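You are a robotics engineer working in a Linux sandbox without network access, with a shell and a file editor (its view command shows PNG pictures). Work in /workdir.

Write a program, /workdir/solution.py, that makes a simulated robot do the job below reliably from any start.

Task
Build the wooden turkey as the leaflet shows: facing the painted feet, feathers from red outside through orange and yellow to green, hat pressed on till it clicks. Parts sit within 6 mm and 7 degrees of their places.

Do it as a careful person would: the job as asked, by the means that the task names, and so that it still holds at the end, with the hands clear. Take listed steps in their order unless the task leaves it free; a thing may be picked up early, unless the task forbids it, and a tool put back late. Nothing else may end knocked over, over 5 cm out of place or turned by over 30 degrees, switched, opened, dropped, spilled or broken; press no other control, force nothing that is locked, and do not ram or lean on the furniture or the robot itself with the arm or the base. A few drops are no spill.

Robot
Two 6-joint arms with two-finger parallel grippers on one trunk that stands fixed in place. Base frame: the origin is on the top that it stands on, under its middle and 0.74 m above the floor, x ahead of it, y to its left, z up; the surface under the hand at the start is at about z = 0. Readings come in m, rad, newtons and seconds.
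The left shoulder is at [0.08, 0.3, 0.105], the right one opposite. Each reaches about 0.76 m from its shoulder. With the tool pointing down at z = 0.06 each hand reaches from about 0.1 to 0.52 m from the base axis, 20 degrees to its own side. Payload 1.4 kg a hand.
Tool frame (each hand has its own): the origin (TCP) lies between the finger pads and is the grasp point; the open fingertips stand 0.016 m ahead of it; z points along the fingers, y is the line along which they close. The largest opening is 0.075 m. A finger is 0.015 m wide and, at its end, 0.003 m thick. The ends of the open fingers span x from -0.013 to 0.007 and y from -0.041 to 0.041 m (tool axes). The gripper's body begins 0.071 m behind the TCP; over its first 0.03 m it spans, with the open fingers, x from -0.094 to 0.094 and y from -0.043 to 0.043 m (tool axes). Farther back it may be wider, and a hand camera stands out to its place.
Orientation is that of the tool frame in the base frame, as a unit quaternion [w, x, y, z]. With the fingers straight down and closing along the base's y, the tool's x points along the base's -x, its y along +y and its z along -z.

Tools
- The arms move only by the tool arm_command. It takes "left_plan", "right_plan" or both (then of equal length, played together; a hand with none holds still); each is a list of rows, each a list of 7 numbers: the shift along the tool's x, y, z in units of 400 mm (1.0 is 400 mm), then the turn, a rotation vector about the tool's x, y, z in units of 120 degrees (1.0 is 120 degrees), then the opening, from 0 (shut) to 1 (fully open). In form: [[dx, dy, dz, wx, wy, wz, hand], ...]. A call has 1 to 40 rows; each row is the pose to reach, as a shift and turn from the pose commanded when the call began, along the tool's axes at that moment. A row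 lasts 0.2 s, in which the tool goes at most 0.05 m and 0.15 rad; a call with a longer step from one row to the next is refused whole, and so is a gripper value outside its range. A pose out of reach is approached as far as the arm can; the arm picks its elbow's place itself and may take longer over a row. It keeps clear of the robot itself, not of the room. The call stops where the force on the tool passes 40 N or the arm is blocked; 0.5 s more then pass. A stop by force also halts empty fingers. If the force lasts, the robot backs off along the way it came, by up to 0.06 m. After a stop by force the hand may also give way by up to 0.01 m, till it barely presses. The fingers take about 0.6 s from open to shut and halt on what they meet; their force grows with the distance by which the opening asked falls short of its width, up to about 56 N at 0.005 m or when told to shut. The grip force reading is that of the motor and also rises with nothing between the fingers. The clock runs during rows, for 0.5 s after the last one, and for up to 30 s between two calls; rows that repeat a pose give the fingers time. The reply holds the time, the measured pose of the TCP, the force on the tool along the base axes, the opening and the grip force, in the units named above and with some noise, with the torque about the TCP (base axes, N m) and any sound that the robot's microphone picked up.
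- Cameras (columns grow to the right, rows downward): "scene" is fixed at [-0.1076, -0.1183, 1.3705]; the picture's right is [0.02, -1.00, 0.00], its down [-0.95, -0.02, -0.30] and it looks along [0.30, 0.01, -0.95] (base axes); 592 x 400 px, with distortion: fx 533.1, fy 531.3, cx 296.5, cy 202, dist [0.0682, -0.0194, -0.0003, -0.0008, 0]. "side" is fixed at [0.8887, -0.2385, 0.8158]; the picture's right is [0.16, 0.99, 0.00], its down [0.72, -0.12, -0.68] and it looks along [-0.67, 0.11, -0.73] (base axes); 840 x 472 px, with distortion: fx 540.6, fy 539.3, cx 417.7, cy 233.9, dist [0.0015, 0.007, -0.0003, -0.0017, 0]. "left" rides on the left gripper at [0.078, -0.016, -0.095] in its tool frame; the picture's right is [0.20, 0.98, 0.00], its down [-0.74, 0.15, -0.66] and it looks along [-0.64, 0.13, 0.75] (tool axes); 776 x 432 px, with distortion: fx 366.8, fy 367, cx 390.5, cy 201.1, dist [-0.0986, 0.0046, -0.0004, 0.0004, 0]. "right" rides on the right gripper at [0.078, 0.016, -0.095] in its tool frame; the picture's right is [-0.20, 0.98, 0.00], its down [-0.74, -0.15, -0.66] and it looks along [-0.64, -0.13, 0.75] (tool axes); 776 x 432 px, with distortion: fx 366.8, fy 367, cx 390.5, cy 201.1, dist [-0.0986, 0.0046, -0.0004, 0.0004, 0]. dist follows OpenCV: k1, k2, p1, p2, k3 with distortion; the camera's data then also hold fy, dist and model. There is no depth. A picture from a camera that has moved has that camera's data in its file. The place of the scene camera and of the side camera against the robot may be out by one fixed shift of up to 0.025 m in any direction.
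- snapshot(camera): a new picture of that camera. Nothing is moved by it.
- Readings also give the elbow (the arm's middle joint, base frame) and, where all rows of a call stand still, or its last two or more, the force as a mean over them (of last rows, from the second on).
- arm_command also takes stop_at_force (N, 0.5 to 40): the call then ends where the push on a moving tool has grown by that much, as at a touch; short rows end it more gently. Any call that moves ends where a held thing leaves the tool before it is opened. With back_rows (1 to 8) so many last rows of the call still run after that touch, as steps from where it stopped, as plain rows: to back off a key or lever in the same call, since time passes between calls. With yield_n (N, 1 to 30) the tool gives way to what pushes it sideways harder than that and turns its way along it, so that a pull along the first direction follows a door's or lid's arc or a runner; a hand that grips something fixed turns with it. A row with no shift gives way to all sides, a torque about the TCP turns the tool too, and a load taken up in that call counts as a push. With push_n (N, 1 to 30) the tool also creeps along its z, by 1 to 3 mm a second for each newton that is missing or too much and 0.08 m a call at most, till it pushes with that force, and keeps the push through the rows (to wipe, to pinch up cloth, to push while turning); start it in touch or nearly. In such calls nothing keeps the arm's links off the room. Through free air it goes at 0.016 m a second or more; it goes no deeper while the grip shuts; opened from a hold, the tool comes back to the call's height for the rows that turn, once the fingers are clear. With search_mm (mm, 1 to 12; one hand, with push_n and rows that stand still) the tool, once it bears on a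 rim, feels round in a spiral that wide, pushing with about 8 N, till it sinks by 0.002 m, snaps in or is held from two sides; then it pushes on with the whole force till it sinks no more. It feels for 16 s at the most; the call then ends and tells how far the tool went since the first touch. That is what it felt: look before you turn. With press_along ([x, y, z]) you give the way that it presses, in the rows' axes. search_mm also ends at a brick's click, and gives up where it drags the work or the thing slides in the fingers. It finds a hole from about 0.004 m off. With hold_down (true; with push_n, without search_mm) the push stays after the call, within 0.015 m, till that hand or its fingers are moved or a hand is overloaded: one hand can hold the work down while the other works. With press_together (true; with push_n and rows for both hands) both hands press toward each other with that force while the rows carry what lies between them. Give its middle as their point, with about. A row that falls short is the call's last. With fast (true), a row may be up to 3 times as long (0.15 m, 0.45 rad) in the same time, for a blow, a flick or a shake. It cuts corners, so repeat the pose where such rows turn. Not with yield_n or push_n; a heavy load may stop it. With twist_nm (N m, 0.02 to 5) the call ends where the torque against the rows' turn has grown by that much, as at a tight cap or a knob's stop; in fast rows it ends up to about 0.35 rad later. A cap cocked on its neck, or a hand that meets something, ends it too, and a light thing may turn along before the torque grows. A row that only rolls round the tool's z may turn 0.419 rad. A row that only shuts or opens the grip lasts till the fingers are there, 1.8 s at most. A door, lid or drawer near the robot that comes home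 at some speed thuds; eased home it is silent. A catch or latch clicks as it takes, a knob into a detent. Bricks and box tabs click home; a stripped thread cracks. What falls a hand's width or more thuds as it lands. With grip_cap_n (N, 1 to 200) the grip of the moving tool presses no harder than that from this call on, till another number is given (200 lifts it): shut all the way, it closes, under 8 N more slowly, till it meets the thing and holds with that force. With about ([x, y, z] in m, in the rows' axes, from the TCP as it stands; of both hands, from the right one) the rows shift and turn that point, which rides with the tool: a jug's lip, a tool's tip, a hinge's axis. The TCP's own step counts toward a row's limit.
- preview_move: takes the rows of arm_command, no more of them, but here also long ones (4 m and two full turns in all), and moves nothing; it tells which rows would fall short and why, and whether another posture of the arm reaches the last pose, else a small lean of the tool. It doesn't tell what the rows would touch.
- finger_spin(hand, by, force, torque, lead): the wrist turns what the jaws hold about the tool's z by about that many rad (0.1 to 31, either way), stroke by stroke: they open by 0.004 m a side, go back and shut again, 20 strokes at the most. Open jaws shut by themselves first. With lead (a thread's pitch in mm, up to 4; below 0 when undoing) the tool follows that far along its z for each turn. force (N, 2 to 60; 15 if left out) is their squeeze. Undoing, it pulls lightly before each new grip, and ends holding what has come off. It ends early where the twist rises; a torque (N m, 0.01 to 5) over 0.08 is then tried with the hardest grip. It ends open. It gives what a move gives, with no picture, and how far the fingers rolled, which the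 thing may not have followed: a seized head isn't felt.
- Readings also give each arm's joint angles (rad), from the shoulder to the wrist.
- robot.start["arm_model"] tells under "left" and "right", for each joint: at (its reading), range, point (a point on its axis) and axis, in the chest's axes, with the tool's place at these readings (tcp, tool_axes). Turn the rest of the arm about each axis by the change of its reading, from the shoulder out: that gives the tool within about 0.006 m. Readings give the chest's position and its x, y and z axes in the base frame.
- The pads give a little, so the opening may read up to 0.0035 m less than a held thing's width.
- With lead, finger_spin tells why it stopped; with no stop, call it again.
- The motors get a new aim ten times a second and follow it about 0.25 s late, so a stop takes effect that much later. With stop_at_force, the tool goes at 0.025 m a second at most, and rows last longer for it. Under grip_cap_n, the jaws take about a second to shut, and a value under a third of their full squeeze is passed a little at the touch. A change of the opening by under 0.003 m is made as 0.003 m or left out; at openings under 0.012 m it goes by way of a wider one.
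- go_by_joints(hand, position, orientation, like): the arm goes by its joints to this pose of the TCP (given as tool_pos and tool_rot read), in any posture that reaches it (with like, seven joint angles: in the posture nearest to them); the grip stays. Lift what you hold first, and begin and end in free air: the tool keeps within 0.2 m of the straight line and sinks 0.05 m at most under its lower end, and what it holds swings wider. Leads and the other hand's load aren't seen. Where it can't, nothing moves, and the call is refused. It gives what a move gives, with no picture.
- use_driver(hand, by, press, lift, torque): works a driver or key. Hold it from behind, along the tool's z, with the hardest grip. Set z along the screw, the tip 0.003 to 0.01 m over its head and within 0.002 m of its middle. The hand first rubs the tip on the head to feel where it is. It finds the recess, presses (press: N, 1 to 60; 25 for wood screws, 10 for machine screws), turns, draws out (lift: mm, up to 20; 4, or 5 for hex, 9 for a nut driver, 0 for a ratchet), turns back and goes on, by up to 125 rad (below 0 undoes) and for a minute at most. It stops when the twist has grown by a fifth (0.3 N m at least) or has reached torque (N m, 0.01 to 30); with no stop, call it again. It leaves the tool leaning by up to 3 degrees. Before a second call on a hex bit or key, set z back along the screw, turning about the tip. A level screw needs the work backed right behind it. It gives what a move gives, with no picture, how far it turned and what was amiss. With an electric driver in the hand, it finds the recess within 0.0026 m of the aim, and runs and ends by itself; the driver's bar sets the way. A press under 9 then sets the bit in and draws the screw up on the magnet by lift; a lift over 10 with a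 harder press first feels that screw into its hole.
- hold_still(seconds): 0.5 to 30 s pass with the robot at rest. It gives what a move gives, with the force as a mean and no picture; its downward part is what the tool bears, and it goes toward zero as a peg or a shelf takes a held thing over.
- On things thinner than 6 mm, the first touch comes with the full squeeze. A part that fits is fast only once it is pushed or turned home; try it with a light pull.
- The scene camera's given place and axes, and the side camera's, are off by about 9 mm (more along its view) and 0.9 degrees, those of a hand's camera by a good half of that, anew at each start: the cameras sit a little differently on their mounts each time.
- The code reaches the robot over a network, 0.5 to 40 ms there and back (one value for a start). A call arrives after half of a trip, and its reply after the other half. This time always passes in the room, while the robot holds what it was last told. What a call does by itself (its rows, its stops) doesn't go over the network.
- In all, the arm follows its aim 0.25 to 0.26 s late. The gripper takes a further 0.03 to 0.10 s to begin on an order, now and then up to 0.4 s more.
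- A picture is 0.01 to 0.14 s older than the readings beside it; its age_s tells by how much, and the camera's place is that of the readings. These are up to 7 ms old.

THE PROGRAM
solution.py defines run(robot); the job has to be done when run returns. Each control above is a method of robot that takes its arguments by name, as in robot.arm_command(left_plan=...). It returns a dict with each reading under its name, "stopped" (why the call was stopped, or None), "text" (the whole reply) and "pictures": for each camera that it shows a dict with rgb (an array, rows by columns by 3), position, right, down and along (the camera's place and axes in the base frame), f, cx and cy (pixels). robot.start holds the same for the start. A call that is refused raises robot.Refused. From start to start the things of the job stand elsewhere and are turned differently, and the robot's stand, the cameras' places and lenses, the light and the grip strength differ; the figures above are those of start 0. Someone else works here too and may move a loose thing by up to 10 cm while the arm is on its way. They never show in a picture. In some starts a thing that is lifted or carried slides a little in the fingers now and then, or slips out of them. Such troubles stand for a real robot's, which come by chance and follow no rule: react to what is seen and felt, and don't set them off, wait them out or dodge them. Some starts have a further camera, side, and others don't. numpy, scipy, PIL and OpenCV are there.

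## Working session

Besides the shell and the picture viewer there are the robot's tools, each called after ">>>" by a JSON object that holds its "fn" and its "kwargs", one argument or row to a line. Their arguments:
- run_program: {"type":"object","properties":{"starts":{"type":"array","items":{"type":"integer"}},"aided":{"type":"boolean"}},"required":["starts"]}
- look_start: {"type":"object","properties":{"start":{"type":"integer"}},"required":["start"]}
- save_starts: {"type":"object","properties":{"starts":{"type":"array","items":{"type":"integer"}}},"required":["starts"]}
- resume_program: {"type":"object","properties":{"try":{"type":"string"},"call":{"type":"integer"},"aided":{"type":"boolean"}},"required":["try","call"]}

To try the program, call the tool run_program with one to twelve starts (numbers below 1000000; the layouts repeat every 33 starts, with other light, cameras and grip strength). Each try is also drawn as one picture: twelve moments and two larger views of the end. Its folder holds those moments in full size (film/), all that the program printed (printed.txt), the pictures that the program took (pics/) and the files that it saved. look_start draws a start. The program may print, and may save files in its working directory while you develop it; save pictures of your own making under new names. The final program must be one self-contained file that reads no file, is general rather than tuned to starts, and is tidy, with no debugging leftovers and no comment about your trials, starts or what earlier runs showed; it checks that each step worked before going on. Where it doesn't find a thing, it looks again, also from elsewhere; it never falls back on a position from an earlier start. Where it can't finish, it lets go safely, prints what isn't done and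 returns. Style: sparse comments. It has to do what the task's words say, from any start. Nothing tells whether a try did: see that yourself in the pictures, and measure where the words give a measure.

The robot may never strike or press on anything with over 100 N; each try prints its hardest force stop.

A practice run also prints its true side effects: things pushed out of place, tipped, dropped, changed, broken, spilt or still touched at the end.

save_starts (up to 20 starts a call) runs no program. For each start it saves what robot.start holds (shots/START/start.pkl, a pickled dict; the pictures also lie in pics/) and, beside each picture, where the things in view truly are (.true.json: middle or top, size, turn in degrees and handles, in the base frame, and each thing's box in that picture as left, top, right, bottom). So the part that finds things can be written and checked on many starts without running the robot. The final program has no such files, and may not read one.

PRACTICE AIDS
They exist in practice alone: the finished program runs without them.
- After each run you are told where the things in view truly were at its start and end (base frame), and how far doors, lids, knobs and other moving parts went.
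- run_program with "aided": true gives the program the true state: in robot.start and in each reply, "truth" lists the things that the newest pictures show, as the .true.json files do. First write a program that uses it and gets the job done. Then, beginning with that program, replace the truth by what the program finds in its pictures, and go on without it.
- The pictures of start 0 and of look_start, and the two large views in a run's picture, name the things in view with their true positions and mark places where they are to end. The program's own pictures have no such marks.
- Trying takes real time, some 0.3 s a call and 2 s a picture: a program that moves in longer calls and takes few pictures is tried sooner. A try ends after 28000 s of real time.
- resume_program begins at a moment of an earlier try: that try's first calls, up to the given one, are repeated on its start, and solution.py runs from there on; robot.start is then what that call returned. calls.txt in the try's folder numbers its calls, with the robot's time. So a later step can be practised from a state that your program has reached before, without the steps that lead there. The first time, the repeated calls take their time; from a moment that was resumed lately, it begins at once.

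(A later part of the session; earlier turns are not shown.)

```bash
cd /workdir; cat src/c_kit.py | sed -n 1,230p
```

```text
from b_shapes import *

# ---------------------------------------------------------------- the robot's shapes

def finger_pieces(side):
    """One finger from its tip to its root, with its gripping face in the plane y = 0."""
    stations = [(15.4, 5.8, -7.3, 2.6, 2.6, 0.3), (-3, 6.8, -21.5, 5.0, 4.5, 0.4), (-14, 7.3, -31, 6.7, 6, 0.6),
                (-43, 7.7, -62, 18.5, 14, 2.5), (-55, 7.5, -95, 24.3, 20, 4), (-67, 7.5, -97, 24.5, 20, 4.5)]
    rings = [[(p, side * t, z), (p, side * c, z), (p - 2 * c - 0.5, 0, z), (m, 0, z), (m, side * u, z)]
             for z, p, m, t, u, c in stations]
    return rings[0] + rings[1] + rings[2], rings[2] + rings[3], rings[3] + rings[4] + rings[5]


@functools.cache
def both_fingers(width):
    shape = Shape()
    for side in SIDES:
        for points in finger_pieces(side):
            shape.add(np.array(points) + Y * side * width * 500)
    shape.done()
    shape.rank[(shape.points[:, 2] < -0.0645) | (shape.points[:, 0] < -0.04)] = 1e9
    return shape


SIDES = (-1, 1)
FINGERS = {side: [lump(points, spacing=s) for points, s in zip(finger_pieces(side), (4, 7, 11))] for side in SIDES}
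PALM = lump(box((-95, 6), (-48, 48), (-91, -67)), drum((31, -91), (31, -195), count=10, x=-44), spacing=13)
CAMERA = {hand: lump(box((-14, 14), (-14, 14), (-20, 10)) + CAMERA_AT[hand] * 1000,
                     box((-20, -14), (-9, 9), (-132, -108)) + (box((-6, 6), (-7, 7), (-18, -4)) + CAMERA_AT[hand] * 1000).tolist(),
                     spacing=10) for hand in HANDS}
LINK_SHAPES = {1: lump(box((-32, 32), (-42, 42), (20, 296)), spacing=28, paint="grey"),
               2: lump(box((-92, -28), (-36, 36), (0, 275)), box((-80, 30), (-42, 42), (-32, 30)), spacing=25, paint="grey"),
               3: lump(box((-98, 32), (-42, 42), (-30, 106)), spacing=18)}
FOOT_SHAPE = lump(box((-40, 52), (-45, 45), (-105, 32)), box((-40, 40), (-102, 102), (-105, -85)))
POLE = lump(drum((55, 0), (55, 90), count=12), box((-30, 30), (-28, 28), (0, 100)) + box((-130, -70), (-28, 28), [720]))


def hand_shapes(hand, tool, width):
    """The gripper's shapes with their poses, the two fingertips first."""
    fingers = {side: tool @ pose([0, side * width / 2, 0]) for side in SIDES}
    return [(FINGERS[side][i], fingers[side]) for i in range(3) for side in SIDES] + [(PALM, tool), (CAMERA[hand], tool)]


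def arm_shapes(hand, frames, width):
    return hand_shapes(hand, frames[..., 6, :, :], width) + [(s, frames[..., i, :, :]) for i, s in LINK_SHAPES.items()]


# ---------------------------------------------------------------- the kit (mm; a part's origin is the root of its tenon)

HALF_TURN = turn(Z, math.pi)
TAIL_SLOT, BODY_SLOT = at(0, 45, 26), at(0, -15, 26)
NECK_SOCKET, HAT_SEAT = at(0, 0, 92), at(0, 0, 70.4)
WING_SOCKETS = [at(0, 0, 42, 55) @ at(0, 0, 50), at(0, 0, 42, -55) @ at(0, 0, 50) @ HALF_TURN]
FAN_SOCKETS = {k: at(0, 0, 35, 16 * k) @ at(0, 0, 65) for k in range(-3, 4)}
FEATHERS = ("red", "orange", "yellow", "green")
EYE_WHITES = np.concatenate([np.array(arc(3.3, 57, 0, 315, 8)) + [x, 0] for x in (-7.5, 7.5)])
CHEEKS = np.array(mirrored([(4, 66), (11, 65), (16, 56), (15, 49), (11, 44)]))
LEAFLET_GRID = np.array([[(x, 149 * up - 96, 259 * up + 6) for x in np.linspace(-202, 202, 9)] for up in (0.13, 0.42, 0.72)]) / 1000


def stand_shape():
    s = Shape().add(box((-100, 100), (-80, 80), (0, 26)), "stand")
    s.mark(TAIL_SLOT, oblong(81.2, 17.1), -1).mark(BODY_SLOT, oblong(41.1, 25), -1)
    for x in (-20.8, 20.8):
        for a, b in (((0, -38), (0, -48)), ((0, -56), (0, -73)), ((4.1, -55.5), (13.6, -68.2)), ((-4.1, -55.5), (-13.6, -68.2))):
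            s.mark(at(x, 0, 26), stroke(a, b, 2), 1)
    return s.done()


def rack_shape():
    return Shape().add(box((-115, 115), (-100, 100), (0, 26)), "pine").mark(at(0, 0, 26), oblong(41.3, 25.3), -1).done()


def tail_shape():
    s = Shape().add(plate([(64.9, 0), (-64.9, 0)] + arc(64.9, 35, -90, 90, 41), 23.9), "pine").add(tenon(80, 16, 14), "pine")
    for socket in FAN_SOCKETS.values():
        s.mark(socket, oblong(10.1, 7), -1)
    return s.done(7)


def body_shape():
    foot = math.degrees(math.acos(-42 / 49.9))
    s = Shape().add(plate(arc(49.9, 42, -foot, foot, 61), 35.8), "body").add(tenon(40, 24, 14), "body")
    for socket in WING_SOCKETS + [NECK_SOCKET]:
        s.mark(socket, oblong(10.1, 7), -1)
    return s.done(7)


def head_shape():
    top = math.degrees(math.acos(18.4 / 21))
    s = Shape().add(plate(arc(21, 52, top, 360 - top, 31), 15.8), "head").add(plate(mirrored([(7.9, 0), (10.6, 35)]), 15.8), "head")
    s.add(tenon(9, 6, 20.4), "head").add(drum((4, 70.4), (4, 79.5), count=16), "head", seen=False)
    s.add(box((-5, 5), [-7.9], (42, 52)) + [(0, -18, 47)], "yellow", seen=False)
    s.add(box((-3, 3), (-7.9, -9.5), (24, 42)), "red", seen=False)
    for x in (-7.5, 7.5):
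        s.mark(face(-7.9), np.array(arc(4.7, 57, 0, 330, 12)) + [x, 0], 1, 2.5)
    return s.done(4)


def wing_shape():
    outline = [(-5.2, 0), (-9.7, 4.7), (-12.8, 8.6), (-11.9, 22.8), (0, 31.8), (20.2, 32.4), (45.8, 24.1), (61.3, 12.4),
               (51.1, 4.8), (30.1, 0)]
    s = Shape().add(plate(outline, 6), "wing").add(tenon(9, 6, 20.7), "wing")
    for y in (-3, 3):
        for low, high, tip in ((22.9, 25.8, (50, 15.9)), (14.8, 17.7, (55.5, 12.3)), (6.9, 9.7, (60, 8.7))):
            s.mark(face(y), [(3.9, low), (3.9, high), tip], -1, 2)
    return s.done(4)


def hat_shape():
    rings = (14.6, 3), (13.8, 11.3), (12, 29.7)
    s = Shape().add(drum((22, 0), (22, 3))).add(drum(*rings[:2]), "yellow").add(drum(*rings[1:]))
    for ring, other in itertools.permutations(np.array(drum(ring)) / 1000 for ring in rings[:2]):
        for a, b, inward in zip(ring, np.roll(ring, -1, 0), other - ring):
            normal = unit((a + b) * [1, 1, 0])
            s.edge(a, b, normal, normal, inward, inward, MARK, PAINTS.index("yellow"), 1)
    return s.done(4)


def feather_shape(paint):
    vane = mirrored([(3.7, 0), (13, 56), (16.3, 82), (16.3, 96.4), (13.2, 110.5), (7.2, 121), (0, 126)])
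    s = Shape().add(plate(vane, 5.9), paint).add(tenon(9, 5.9, 16), paint)
    for y in (-2.95, 2.95):
        s.mark(face(y), stroke((0, 15.8), (0, 86.7), 1.9), 1).mark(face(y), mirrored([(0, 86.7), (5, 99.4), (0, 115)]), 1, 4)
    return s.done(5)


def leaflet_shape():
    s = Shape().add([(x, y + d, z) for x in (-210, 210) for y, z in ((-96, 6), (53, 265)) for d in (0, 1.5)], "paper")
    return s.add(box((-205, 205), (-90, 97), [0]) + box((-150, 150), (46, 50), [245]), "grey", seen=False).done()


class Grasp:
    """A pose of the tool on a part, with the part's width there and a cost for how poorly it holds."""

    def __init__(self, T, width, cost, shallow=False):
        self.pose, self.width, self.cost, self.shallow = T, width, cost, shallow


def pinches(closing, width, spots, angles, both=False, short=0, shallow=False):
    """Grasps that close along an axis of the part and come in at these angles about it. spots: x, z and a cost."""
    straight = np.cross(closing, -Y if closing[1] == 0 else X)
    straight = straight * (-1 if straight[2] > 0 else 1)
    return [Grasp(frame([x / 1000, 0, z / 1000], rot(closing * a) @ straight, closing * way) @ pose(-Z * short / 1000),
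                  width / 1000, cost, shallow)
            for x, z, cost in spots for a in np.radians(angles) for way in ((1, -1) if both else (1,))]


def flat_pinches(closing, width, spots, thickness, both=False):
    """Grasps across a plate that lies on a top, with the fingertips nearly down to its far face."""
    return [g for a in around(45) for g in pinches(
        closing, width, [(x, z, cost + abs(a) / 60) for x, z, cost in spots], [a - 90, a + 90], both,
        15.4 - (thickness / 2 - 1.9 - 6.6 * abs(math.sin(rad(a)))) / math.cos(rad(a)), thickness < 10)]


def rim_pinches(width, radius, height, depths, angles):
    return [g for a in angles for depth, cost in depths for g in pinches(
        Y, width, [((radius - depth) * math.sin(rad(a)), height + (radius - depth) * math.cos(rad(a)), cost)], [a])]


def around(limit, size=15):
    return np.arange(-limit, limit + 1, size)


def lying(shape, R):
    """The shape's pose on a level top when it is turned by R, its middle over the origin."""
    middle = R @ shape.middle
    return pose([-middle[0], -middle[1], -(shape.corners @ R.T)[:, 2].min()], R)


class Kind:
    """What is known beforehand of one sort of thing. Its tenon is so long and goes so deep into its socket."""

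    def __init__(self, shape, tenon=0, depth=0, mass=0.01, grasps=(), turns=1, tilts=(0,), wobble=0.3):
        self.shape, self.tenon, self.depth, self.mass, self.wobble = shape, tenon / 1000, depth / 1000, mass, wobble
        self.paint = shape.solids[0].paint
        self.turns = [turn(Z, 2 * math.pi * k / turns) for k in range(turns)]
        self.rests = [lying(shape, rot(X * rad(t)) if np.isscalar(t) else rot(np.radians(t))) for t in tilts]
        self.grasps = [g for g in grasps if self.fits(g)]

    def fits(self, grasp):
        shapes = hand_shapes("left", grasp.pose, grasp.width + 0.002)[:7]
        return min(self.shape.distance(apply(T, s.probes)).min() - (0.004 if s is PALM else 0) for s, T in shapes) > 0

    def home(self, mouth):
        return mouth @ pose(Z * (self.tenon - self.depth))


TAIL_GRASPS = rim_pinches(24, 65, 35, [(58, 0.2), (42, 0), (26, 0.05), (10, 0.3)], around(90))
BODY_GRASPS = (rim_pinches(36, 50, 42, [(56, 0.2), (40, 0), (24, 0.05), (10, 0.3)], around(105))
               + pinches(X, 40, [(0, -8.5, 1.0), (0, -11.5, 1.2)], [-135, -120, -105, -90, 90, 105, 120, 135]))
WING_GRASPS = (pinches(Y, 6, [(-3, 19, 0.1), (4, 21, 0), (18, 20, 0.2), (33, 17, 0.5), (48, 14, 0.7)], around(165), both=True)
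               + pinches(Z, 32.4, [(15, 16.2, 0.6)], [-120, -90, -60, 60, 90, 120], both=True)
               + flat_pinches(Z, 32.4, [(15, 16.2, 0.8)], 6, both=True) + flat_pinches(X, 9, [(0, -12, 1.0)], 6, both=True))
HEAD_GRASPS = (pinches(Y, 16, [(0, 69, 0.4), (13, 54, 0.4), (-13, 54, 0.4), (0, 10, 0.3)], around(135), both=True)
               + pinches(X, 19.5, [(0, 14, 0.2)], around(135), both=True)
               + flat_pinches(X, 19.5, [(0, 14, 0.3)], 15.8, both=True)
               + [g for a in around(40, 20) for closing in [rot(Y * rad(a)) @ X] for g in
                  pinches(closing, 42, [(0, 52, 0.1 + abs(a) / 200)], around(135), both=True)
                  + flat_pinches(closing, 42, [(0, 52, 0.2 + abs(a) / 200)], 17.8, both=True)])
HAT_GRASPS = ([g for a in around(105, 7.5) for g in pinches(Y, 27.5, [(0, 25 - max(abs(a) - 45, 0) / 15, 0)], [a])]
              + pinches(Y, 44, [(0, 1.5, 0.8)], 180 + around(45), short=9))
FEATHER_GRASPS = (pinches(Y, 6, [(0, 114, 0.3), (0, 98, 0.15), (0, 82, 0.05), (0, 66, 0), (0, 42, 0.15), (0, 20, 0.3)], around(135))
                  + pinches(X, 32.6, [(0, 89, 0.3)], around(135)) + pinches(X, 32.6, [(0, 94, 0.5)], around(135), short=6)
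                  + pinches(X, 28.8, [(0, 58, 0.5)], around(135)) + pinches(X, 22.5, [(0, 42, 0.5)], around(135))
                  + flat_pinches(X, 32.6, [(0, 89, 0.8)], 5.9) + flat_pinches(X, 9, [(0, -8, 1.2)], 5.9))

HEAD_TILTS = (-90, 77.5) + tuple((x, way * y, 0) for x, y in ((74.6, 37.1), (49, 63), (0, 76.5)) for way in SIDES)

KINDS = {
    "stand": Kind(stand_shape()),
    "rack": Kind(rack_shape(), turns=2),
    "quiver": Kind(Shape().add(box((-105, 105), (-65, 65), (0, 22)), "pine").done(), turns=2),
    "leaflet": Kind(leaflet_shape()),
    "tail": Kind(tail_shape(), 14, 14, 0.17, TAIL_GRASPS, 2, (0, 90)),
    "body": Kind(body_shape(), 14, 14, 0.17, BODY_GRASPS, 2, (0, 90), 1.0),
    "wing": Kind(wing_shape(), 20.7, 19.2, 0.01, WING_GRASPS, 1, (90, -90), 1.0),
    "head": Kind(head_shape(), 20.4, 19.1, 0.02, HEAD_GRASPS, 1, HEAD_TILTS, 6.0),
    "hat": Kind(hat_shape(), 9, 8.6, 0.01, HAT_GRASPS, 24, (0, 180, 110.5)),
    **{paint: Kind(feather_shape(paint), 16, 19.3, 0.01, FEATHER_GRASPS, 2, (90,), 1.5) for paint in FEATHERS}}

# Where a part stands in another thing; that thing's symmetry gives the rest.
SOCKETS = {
    "rack": [("tail", at(-40, 75, 26)), ("wing", at(30, -75, 26)), ("wing", at(-30, -75, 26) @ HALF_TURN),
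             ("body", at(0, 0, 26)), ("head", at(85, 75, 26)), ("head", at(85, 75, 26) @ HALF_TURN)],
    "quiver": [("feather", at(x, y, 21)) for y, xs in ((-45, (-54, 0, 54)), (45, (-81, -27, 27, 81))) for x in xs],
    "stand": [("tail", TAIL_SLOT), ("body", BODY_SLOT)],
    "body": [("wing", KINDS["wing"].home(WING_SOCKETS[0])), ("head", KINDS["head"].home(NECK_SOCKET))],
    "head": [("hat", KINDS["hat"].home(HAT_SEAT))],
    "tail": [("feather", KINDS["red"].home(FAN_SOCKETS[k])) for k in range(4)]}
```

```bash
cd /workdir; grep -v "fingers [lr]" runs/044_start121/log.txt | awk '/=== step 5/{f=1} /=== step 6/{f=0} f' | grep -v "^    tip\|confirm" | head -60 | cut -c1-400;  grep -v "fingers [lr]" runs/044_start88/log.txt | awk '/=== step 5/{f=1} /=== step 6/{f=0} f' | grep  "pick\|PREV\|MISH" | head -60 | cut -c1-400; grep -h PREVIEW runs/0{39,40,41,42}_*/log.txt | cut -c1-250 | head -20
```

```text
=== step 5 hat call 317 t=359.1 real 405
 > pick call 317 hat [  82.6 -144.8   14.5] right at [ 0.  0. 25.] z[ 5.  0. -9.] w28 open57 cost0.1 
  look 324 right  [3 seen]
  PREVIEW right hand would fall short: row 2, 3, 4, 5 (row 2: the arm would meet the robot's body; short by 0.009 m and 0.0 rad; no clear posture reaches the last pose from here; it does with the tool turned by [-0.227, -0.052, 0.105] rad about the base axes)
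!!! MISHAP call 325 the right arm cannot follow the way planned
 > recover call 325 []
=== step 5 hat call 327 t=372.7 real 415
 > pick call 327 hat [  83.3 -143.7   14.6] right at [ 0.  0. 25.] z[ 5.  0. -9.] w28 open44 cost0.2 
  look 332 right body?(30/28,71,s0,x0)(31/28,71,s0,x0)(41/39,61,s2,x0) head?(40/0,10,s2,x0)(40/0,10,s2,x0)(23/9,43,s11,x4) [12 seen]
  PREVIEW right hand would fall short: row 3, 4, 5 (row 3: the arm would meet the robot's body; short by 0.012 m and 0.0 rad; no clear posture reaches the last pose from here; it does with the tool turned by [-0.209, -0.087, -0.122] rad about the base axes)
!!! MISHAP call 333 the right arm cannot follow the way planned
 > recover call 333 []
=== step 5 hat call 335 t=383.8 real 423
 > pick call 335 hat [  83.9 -141.9   14.8] right at [ 0.  0. 25.] z[ 5.  0. -9.] w28 open57 cost0.8 
  look 342 right  [1 seen]
  look 345 right  [1 seen]
  PREVIEW right hand would fall short: row 1, 2, 3, 4, 5 (row 1: the arm would meet the robot's body; short by 0.006 m and 0.017 rad; no clear posture reaches the last pose from here; it does with the tool turned by [-0.209, -0.122, 0.105] rad about the base axes)
!!! MISHAP call 346 the right arm cannot follow the way planned
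 > recover call 346 []
=== step 5 hat call 348 t=403.1 real 439
 > pick call 348 hat [  83.8 -142.    14.8] right at [ 0.  0. 25.] z[ 6.  0. -8.] w28 open44 cost0.9 
  look 353 right body+(61/47,76,s0,x1)(61/47,76,s0,x1)(58/54,67,s3,x1) [12 seen]
  PREVIEW right hand would fall short: row 4 (row 4: the arm would meet the robot's body; short by 0.003 m and 0.0 rad; no clear posture reaches the last pose from here; it does with the tool turned by [-0.175, -0.14, -0.157] rad about the base axes)
!!! MISHAP call 354 the right arm cannot follow the way planned
 > recover call 354 []
=== step 5 hat call 356 t=413.9 real 447
 > pick call 356 hat [  83.1 -141.7   14.8] left at [ 0.  0. 25.] z[ 7.  0. -7.] w28 open57 cost0.1 
  look 367 left  [2 seen]
  look 370 left  [1 seen]
  look 373 left  [1 seen]
  look 378 left hat+(97/95,151,s1,x1) [1 seen]
 > seat call 378 hat left at [ 1.  -0.1 24. ] z[ 7.  0. -7.] w28 open57 cost1.4
  look 381 left hat+(98/86,154,s1,x1) [4 seen]
  look 384 left hat+(96/85,154,s0,x1) [4 seen]
 > press call 390 6 F [3.2, -3.2, 2.9]
 > press call 392 9 F [0.0, -1.1, 5.7]
  REPLY 394 None | heard: snap
  look 396 left wing?(72/72,29,s0,x0)(66/66,28,s5,x0)(65/65,26,s18,x0) hat+(95/85,156,s0,x1) [4 seen]
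 > let_go call 396 
  look 401 left  [4 seen]
 > pick call 355 hat [  70.9 -147.3   14.7] right at [ 0.  0. 25.] z[ 5.  0. -9.] w28 open57 cost0.0 
  PREVIEW right hand would fall short: row 3, 4, 5 (row 3: the arm would meet the robot's body; short by 0.009 m and 0.0 rad; no clear posture reaches the last pose from here; it does with the tool turned by [-0.227, -0.07, 0.105] rad about the base axes)
!!! MISHAP call 361 the right arm cannot follow the way planned
 > pick call 363 hat [  71.3 -147.1   14.9] right at [ 0.  0. 25.] z[ 5.  0. -9.] w28 open57 cost0.1 
  PREVIEW right hand would fall short: row 1, 2, 3, 4, 5 (row 1: the arm would meet the robot's body; short by 0.01 m and 0.035 rad; no clear posture reaches the last pose from here; it does with the tool turned by [-0.244, 0.035, -0.087] rad about the base axes)
!!! MISHAP call 367 the right arm cannot follow the way planned
 > pick call 369 hat [  71.1 -146.8   14.9] left at [ 0.  0. 25.] z[ 7.  0. -7.] w28 open57 cost0.1 
  PREVIEW right hand would fall short: row 2, 3, 4, 5 (row 2: the arm would meet the robot's body; short by 0.004 m and 0.0 rad; no clear posture reaches the last pose from here; it does with the tool turned by [0.14, 0.227, -0.017] rad about the bas
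```

```bash
cd /workdir; cat src/h_plan.py
```

```text
from g_space import *

# ---------------------------------------------------------------- choosing grasps

STANDOFF = 0.055
HOVER = 0.014
POKE_HEIGHT = 0.05
HANDOVER_COST = 1.6
HANDOVER_GAPE = 0.02
HAT_FORCES = range(6, 37, 3)
SQUARE = [(np.eye(4), 0)]
ASKEW = SQUARE + [(pose(-0.003 * Z, rot(axis * rad(a * way))), a / 10) for axis, a in ((X, 7), (X, 14), (Z, 18)) for way in (1, -1)]


def squeeze_cost(room, clear):
    """Cost of little room to the joints' ends and little clearance; infinite where there is too little."""
    cost = (np.maximum(0.3 - room, 0) / 0.2) ** 2 + (np.maximum(0.008 - clear, 0) / 0.005) ** 2
    return np.where((room > 0.03) & (clear > 0.0012), cost, np.inf)


class Hold:
    """One way for a hand to hold a part at a site: the tool stands at site @ turn @ grasp, and comes and goes by back."""

    def __init__(self, hand, grasp, turn, cost, opening=OPENING, back=None):
        self.hand, self.grasp, self.turn, self.cost, self.opening, self.back = hand, grasp, turn, cost, opening, back

    def tool(self, site):
        return site @ self.turn @ self.grasp.pose

    def key(self):
        return self.hand, self.grasp


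class Site:
    """A pose where a part stands or is to stand, and the straight way out of it."""

    def __init__(self, thing, T, socket=None, seating=False):
        self.thing, self.pose, self.seating = thing, T, seating
        self.axis = Z if socket is None else socket[:3, 2]
        self.rise = 0.012 if socket is None else max(thing.kind.tenon, thing.kind.depth) + HOVER
        self.force = 24 if seating and thing.name == "hat" else 0


def site_of(thing):
    return Site(thing, thing.pose(), thing.parent and thing.parent.pose() @ thing.socket)


def holds(world, site, hand, grasps, grace=0.0, skews=SQUARE):
    """The ways in which the hand can reach a site with these grasps, take or leave the part and go, cheapest first."""
    thing, arm = site.thing, world.arms[hand]
    space = Space(world, hand, alone=True, ignore=[thing])
    options = [Hold(hand, g, t @ g.pose @ skew_ @ inv(g.pose), g.cost + cost) for g in grasps for t in thing.kind.turns for skew_, cost in skews]
    tools = np.array([h.tool(site.pose) for h in options])
    stages = [arm.solve(shifted(tools, site.axis * site.rise * s)) for s in (0, 0.5, 1)]
    room = np.min([r for _, r in stages], 0) + 20 * grace
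    if site.force:
        pressed = stages[0][0] + joint_loads(arm.frames(stages[0][0]), site.pose[:3, 3], -site.force * site.axis) / STIFFNESS
        room = np.minimum(room, np.minimum(pressed - Q_LOW, Q_HIGH - pressed).min(1) + 0.1)
    slant = (1 + tools[:, :3, 2] @ site.axis) * (0.9 if site.seating else 0.3)
    out = []
    for width in {g.width for g in grasps}:
        k = np.flatnonzero((room > 0.03) & [h.grasp.width == width for h in options])
        clear = np.full(len(k), 0.012)
        for Q, _ in stages:
            if len(k):
                clear = np.minimum(clear, space.of_arm(Q[k], width, 0.012) + grace)
                k, clear = k[clear > 0.0012], clear[clear > 0.0012]
        best = np.full(len(k), np.inf)
        for gape in (0.03, 0.016, 0.008) + ((0.004,) if site.seating else ()):
            opening = min(width + gape, OPENING)
            for way, length in ((0, STANDOFF), (1, STANDOFF), (0, 0.6 * STANDOFF), (6, STANDOFF), (1, 0.6 * STANDOFF)):
                j = np.flatnonzero(best > squeeze_cost(room[k], clear) + 1.0)
                if not len(j):
                    continue
                T = tools[k[j]]
                back = unit(-T[:, :3, 2] + way * 1.5 * site.axis) * length
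                solved = [arm.solve(shifted(T, back * s)) for s in (0, 0.3, 0.6, 1)]
                free = space.of_arm(np.concatenate([q for q, _ in solved]), opening, 0.012, [(thing.shape, site.pose, -0.002)])
                free = free.reshape(4, -1).min(0) + grace
                costs = squeeze_cost(np.minimum(room[k[j]], solved[-1][1] + 0.06 + 20 * grace), np.minimum(clear[j], free))
                costs += 0.1 * min(way, 2) + 10 * (STANDOFF - length) + 8 * (0.03 - gape)
                for i, cost, b in zip(j, costs, back):
                    if cost < best[i]:
                        best[i], options[k[i]].opening, options[k[i]].back = cost, opening, b
        k, best = k[np.isfinite(best)], best[np.isfinite(best)]
        if len(k):
            leaving = arm.solve(shifted(tools[k], np.array([options[i].back for i in k])))[0]
            crowd = space.from_rests(np.concatenate([stages[0][0][k], stages[2][0][k], leaving]), 0.06).reshape(-1, 3, len(k)).min(1).max(0)
            for i, cost in zip(k[crowd > 0.01], (best + ((0.06 - crowd) / 0.018) ** 2)[crowd > 0.01]):
                options[i].cost += cost + slant[i] + world.ill_fame(hand, tools[i])
                out.append(options[i])
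    return sorted(out, key=lambda h: h.cost)


class Meeting:
    """A pose of the part at which one hand passes it to the other."""

    def __init__(self, site, giver, taker):
        self.site, self.giver, self.taker = site, giver, taker


def coming(hand, T, width):
    """The open gripper's shapes on its way to the poses T."""
    backed = np.concatenate([T @ pose(-Z * d) for d in (0, 0.02, 0.04)])
    return slackened(hand_shapes(hand, backed, min(width + HANDOVER_GAPE, OPENING)))


def apart(hold, others):
    """Clearance between a gripper and others of one width on the same part, whichever of the two comes or goes."""
    hand, width = others[0].hand, others[0].grasp.width
    T = inv(np.array([h.tool(np.eye(4)) for h in others])) @ hold.tool(np.eye(4))
    shut = {h: slackened(hand_shapes(h, np.eye(4), w)) for h, w in ((hand, width), (hold.hand, hold.grasp.width))}
    out = clearance(slackened(hand_shapes(hand, inv(T), width)), shut[hold.hand], 0.012)
    for mover, poses, held_width in ((hand, inv(T), width), (hold.hand, T, hold.grasp.width)):
        k = np.flatnonzero(out > 0.003)
        if len(k):
            moving = clearance(coming(mover, poses[k], held_width), shut[other_hand(mover)], 0.012)
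            out[k] = np.minimum(out[k], moving.reshape(3, -1).min(0))
    return out


def meeting(world, thing, giver, taker):
    """A pose of the part that both hands reach well, or None."""
    count, rng = 3000, world.rng
    sites = np.tile(np.eye(4), (count, 1, 1))
    sites[:, :3, :3] = Rotation.random(count, rng).as_matrix()
    sites[:, :3, 3] = rng.uniform([0.2, -0.14, 0.2], [0.46, 0.14, 0.42], (count, 3))
    k, room, angles = np.arange(count), np.full(count, 0.45), {}
    for hold in (giver, taker):
        for back in (0, STANDOFF):
            q, r = world.arms[hold.hand].solve(hold.tool(sites[k]) @ pose(-Z * back))
            angles[hold.hand, back] = np.zeros((count, 6))
            angles[hold.hand, back][k], room[k] = q, np.minimum(room[k], r)
            k = k[room[k] > 0.1]
    k = k[np.argsort(-room[k] + 0.3 * sites[k, 2, 3])[:14]]
    if not len(k):
        return None
    clear = np.full(len(k), 0.025)
    for hold, other in ((giver, taker), (taker, giver)):
        space = Space(world, hold.hand, alone=True, ignore=[thing])
        standing = slackened(space.other.shapes(angles[other.hand, 0][k]))
        for back in (0, STANDOFF):
            Q = angles[hold.hand, back][k]
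            clear = np.minimum(clear, space.of_arm(Q, hold.grasp.width + HANDOVER_GAPE, 0.025))
            clear = np.minimum(clear, clearance(slackened(space.arm.shapes(Q))[8:], standing, 0.025))
        clear = np.minimum(clear, clearance([(thing.shape, sites[k], 0)], space.obstacles() + standing[8:], 0.025))
    best = np.argmax(np.minimum(clear, 0.02) * 20 + room[k] - 9 * (clear < 0.01))
    return Meeting(sites[k[best]], giver, taker) if clear[best] >= 0.01 else None


def partners(thing, hold, grasps):
    """Holds of the other hand to or from which the part can be passed, turned against this one, each at that cost."""
    hold, turns = Hold(hold.hand, hold.grasp, np.eye(4), 0), thing.kind.turns[::max(1, len(thing.kind.turns) // 4)]
    options = [Hold(other_hand(hold.hand), g, t, g.cost + HANDOVER_COST) for g in grasps for t in turns
               if (t @ g.pose)[:3, 2] @ hold.grasp.pose[:3, 2] < 0.5]
    for width in {h.grasp.width for h in options}:
        group = [h for h in options if h.grasp.width == width]
        for partner, clear in zip(group, apart(hold, group)):
            partner.cost += float(squeeze_cost(1, clear - 0.002))
    return [h for h in options if np.isfinite(h.cost)]


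class Route:
    """How a part gets from a first hold, through any meetings of the hands, to the hold that sets it in."""

    def __init__(self, cost, thing, first, meetings, last):
        self.cost, self.thing, self.first, self.meetings, self.last = cost, thing, first, meetings, last


def route(world, starts, ends):
    """The cheapest route found from any of the starts (pairs of part and hold) to any of the ends, or None."""
    firsts = {}
    for thing, hold in sorted(starts, key=lambda s: s[1].cost):
        firsts.setdefault(hold.key(), (thing, hold))
    if not firsts:
        return None
    sample, heap, settled, order = starts[0][0], [], set(), itertools.count()
    grasps = {hand: list(dict.fromkeys(sample.kind.grasps + [g for h, g in firsts if h == hand])) for hand in HANDS}
    ranked, seconds = [hold for _, hold in firsts.values()], {}
    for hold in ranked[:4] + ranked[4::len(ranked) // 8 + 1]:
        for partner in partners(sample, hold, grasps[other_hand(hold.hand)]):
            seconds.setdefault(partner.key(), hold.cost + partner.cost - partner.grasp.cost)
    hands = {hand for hand, _ in firsts}

    def push(cost, hold, taker, meetings, last):
        """Queue a hold with the cost from it to the end, by that and a guess at the cost of getting to it."""
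        first, entry = firsts.get(hold.key()), (cost, hold, taker, meetings, last)
        if first:
            heapq.heappush(heap, (cost + first[1].cost - hold.grasp.cost, next(order), first, entry))
        guess = seconds.get(hold.key(), ranked[0].cost + HANDOVER_COST * (2.6 if hold.hand in hands else 3.3))
        heapq.heappush(heap, (cost + guess, next(order), None, entry))

    for end in ends:
        push(end.cost, end, None, [], end)
    effort = 0
    while heap and effort < 300:
        total, _, first, (cost, hold, taker, meetings, last) = heapq.heappop(heap)
        if hold.key() in settled and not first:
            continue
        effort += 1
        if taker:
            taker = Hold(taker.hand, taker.grasp, inv(hold.turn), 0, min(taker.grasp.width + HANDOVER_GAPE, OPENING))
            meetings = [meeting(world, sample, Hold(hold.hand, hold.grasp, np.eye(4), 0), taker)] + meetings
        if None in meetings:
            continue
        if first:
            return Route(total, *first, meetings, last)
        settled.add(hold.key())
        for giver in partners(sample, hold, grasps[other_hand(hold.hand)]):
            push(cost + giver.cost, giver, hold, meetings, last)
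    return None


def pushed(shape, T, point, way):
    """The poses through which a loose part goes when a point of it is pushed along a level way."""
    gyration, poses = 0.75 * shape.radius, [T]
    for share in np.arange(8) / 8:
        middle = apply(poses[-1], shape.middle)
        lever = np.cross(Z, point + share * way - middle) / gyration
        slip = (way - lever * (lever @ way) / (1 + lever @ lever)) / 8
        poses.append(pose(middle + slip, rot(Z * (lever @ slip) / gyration)) @ pose(-middle) @ poses[-1])
    return np.array(poses)


def settled(thing, T):
    """The pose at rest on the table that is nearest to T."""
    up = max((T[:3, :3] @ (rest @ t)[2, :3] for rest in thing.kind.rests for t in thing.kind.turns), key=lambda v: v[2])
    R = rot(unit(np.cross(up, Z)) * math.acos(min(up[2], 1))) @ T[:3, :3]
    return shifted(lying(thing.shape, R), apply(T, thing.shape.middle) * [1, 1, 0])


def poke(world, thing, hand, point, way):
    """The tool's pose from which the shut fingers can come down beside a point of a part and push it, or None."""
    arm, rng, tools = world.arms[hand], world.rng, []
    for depth in np.repeat([0.008, 0.003, -0.002], 25):
        down = unit(rng.normal(size=3) * [0.25, 0.25, 0] - Z)
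        tip = np.append((point - 0.018 * unit(way))[:2], max(point[2] - depth, 0.002) + 0.007 * math.hypot(*down[:2]))
        tools.append(frame(tip - 0.0154 * down, down, rng.normal(size=3)))
    tools, space = np.array(tools), Space(world, hand, alone=True, ignore=[thing])
    for offset in (0 * Z, 0.02 * Z, POKE_HEIGHT * Z, 0.4 * way, 0.7 * way, way + 0.018 * unit(way), way + POKE_HEIGHT * Z):
        Q, room = arm.solve(shifted(tools, offset))
        tools, Q = tools[room > 0.15], Q[room > 0.15]
        if len(tools):
            tools = tools[space.of_arm(Q, 0, 0.01, [] if offset[:2].any() else [(thing.shape, thing.pose(), 0.004)]) > 0.0012]
        if not len(tools):
            return None
    return tools[np.argmin(tools[:, 2, 3] + 0.1 * tools[:, 2, 2])]


def shove(world, thing):
    """A push that leaves a loose part freer, best where it can be gripped: hand, tool pose, way and the part's pose after it."""
    T, rng, options, pushes = thing.pose(), world.rng, [], []
    points, others = apply(T, thing.shape.probes), Space(world, "left", alone=True, ignore=[thing]).obstacles()[1:]
    for _ in range(300):
        way = rot(Z * rng.uniform(0, 2 * math.pi)) @ X
        lane = points[np.abs((points - rng.choice(points)) @ np.cross(Z, way)) < 0.005]
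        front = lane[lane @ way < (lane @ way).min() + 0.004]
        point, way = front[front[:, 2].argmin()], way * rng.uniform(0.025, 0.07)
        poses = pushed(thing.shape, T, point, way)
        poses = np.concatenate([poses, [settled(thing, poses[-1])]])
        clear = clearance([(thing.shape, poses, 0)], others)
        if clear[:-1].min() > min(clear[0], 0.003) - 0.001:
            end = poses[-1 if clear[-1] > 0 else -2]
            reach = min(np.linalg.norm((apply(end, thing.shape.middle) - foot - 0.27 * X)[:2]) for foot in FOOT.values())
            options.append((0.3 * reach - max(clear[-1], 0) + 0.03 * rng.random(), point, way, end))
    for _, point, way, end in sorted(options, key=lambda o: o[0]):
        for hand in sorted(HANDS, key=lambda h: np.linalg.norm(point - FOOT[h])):
            tool = poke(world, thing, hand, point, way)
            if tool is not None:
                grips = [h for taker in HANDS for h in holds(world, Site(thing, end), taker, thing.kind.grasps)]
                pushes.append((sum(math.exp(-h.cost / 2) for h in grips), hand, tool, way, end))
                break
        if len(pushes) == 25:
            break
    return max(pushes, key=lambda p: p[0])[1:] if pushes else None


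class Step:
    """One step of the leaflet: a kind of part goes into a socket of another."""

    def __init__(self, world, name, owner, mouth):
        self.world, self.name, self.kind, self.owner = world, name, KINDS[name], owner
        self.socket, self.failures = self.kind.home(mouth), 0

    def pose(self):
        return self.owner.pose() @ self.socket

    def nearest_turn(self, thing):
        """The symmetric turn by which a part's axes differ from those of its place."""
        return min(self.kind.turns, key=lambda t: gap(self.pose() @ t, thing.pose())[1])

    def part(self):
        """The part that stands in this socket the right way round, if any."""
        for thing in self.world.named(self.name):
            if thing.known() and thing.parent is self.owner:
                distance, angle = gap(self.pose() @ self.nearest_turn(thing), thing.pose())
                if gap(thing.socket, self.socket)[0] < 0.004 and distance < 0.025 and angle < 1:
                    return thing
        return None

    def ends(self, thing, hand, grasps, grace=0.0):
        return holds(self.world, Site(thing, self.pose(), self.pose(), True), hand, grasps, grace)

    def route_from_rest(self, parts):
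        """The best route for one of these parts from where it is; fingers may come askew to a loose one if need be."""
        ends = [h for hand in HANDS for h in self.ends(parts[0], hand, self.kind.grasps)]
        best = None
        for grace, skews in ((0, SQUARE), (0, ASKEW), (0.002, ASKEW)):
            if best is None or best.first.cost > 2.5 and not grace:
                starts = [(t, h) for t in parts for hand in HANDS
                          for h in holds(self.world, site_of(t), hand, self.kind.grasps, grace, SQUARE if t.parent else skews)]
                best = route(self.world, starts, ends) or best
        return best

    def route_from_hand(self, arm):
        thing = arm.held
        actual = Grasp(inv(thing.local), arm.grasp.width, arm.grasp.cost)
        start = [(thing, Hold(arm.hand, actual, np.eye(4), actual.cost))]
        direct = self.ends(thing, arm.hand, [actual]) or self.ends(thing, arm.hand, [actual], 0.002)
        return route(self.world, start, direct + [h for hand in HANDS for h in self.ends(thing, hand, self.kind.grasps)])


def build_steps(world):
    stand, tail, body, head = (world.named(n)[0] for n in ("stand", "tail", "body", "head"))
    steps = [("tail", stand, TAIL_SLOT), ("body", stand, BODY_SLOT)] + [("wing", body, s) for s in WING_SOCKETS]
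    steps += [("head", body, NECK_SOCKET), ("hat", head, HAT_SEAT)]
    steps += [(FEATHERS[3 - abs(k)], tail, FAN_SOCKETS[k]) for k in (-3, 3, -2, 2, -1, 1, 0)]
    return [Step(world, *s) for s in steps]
```

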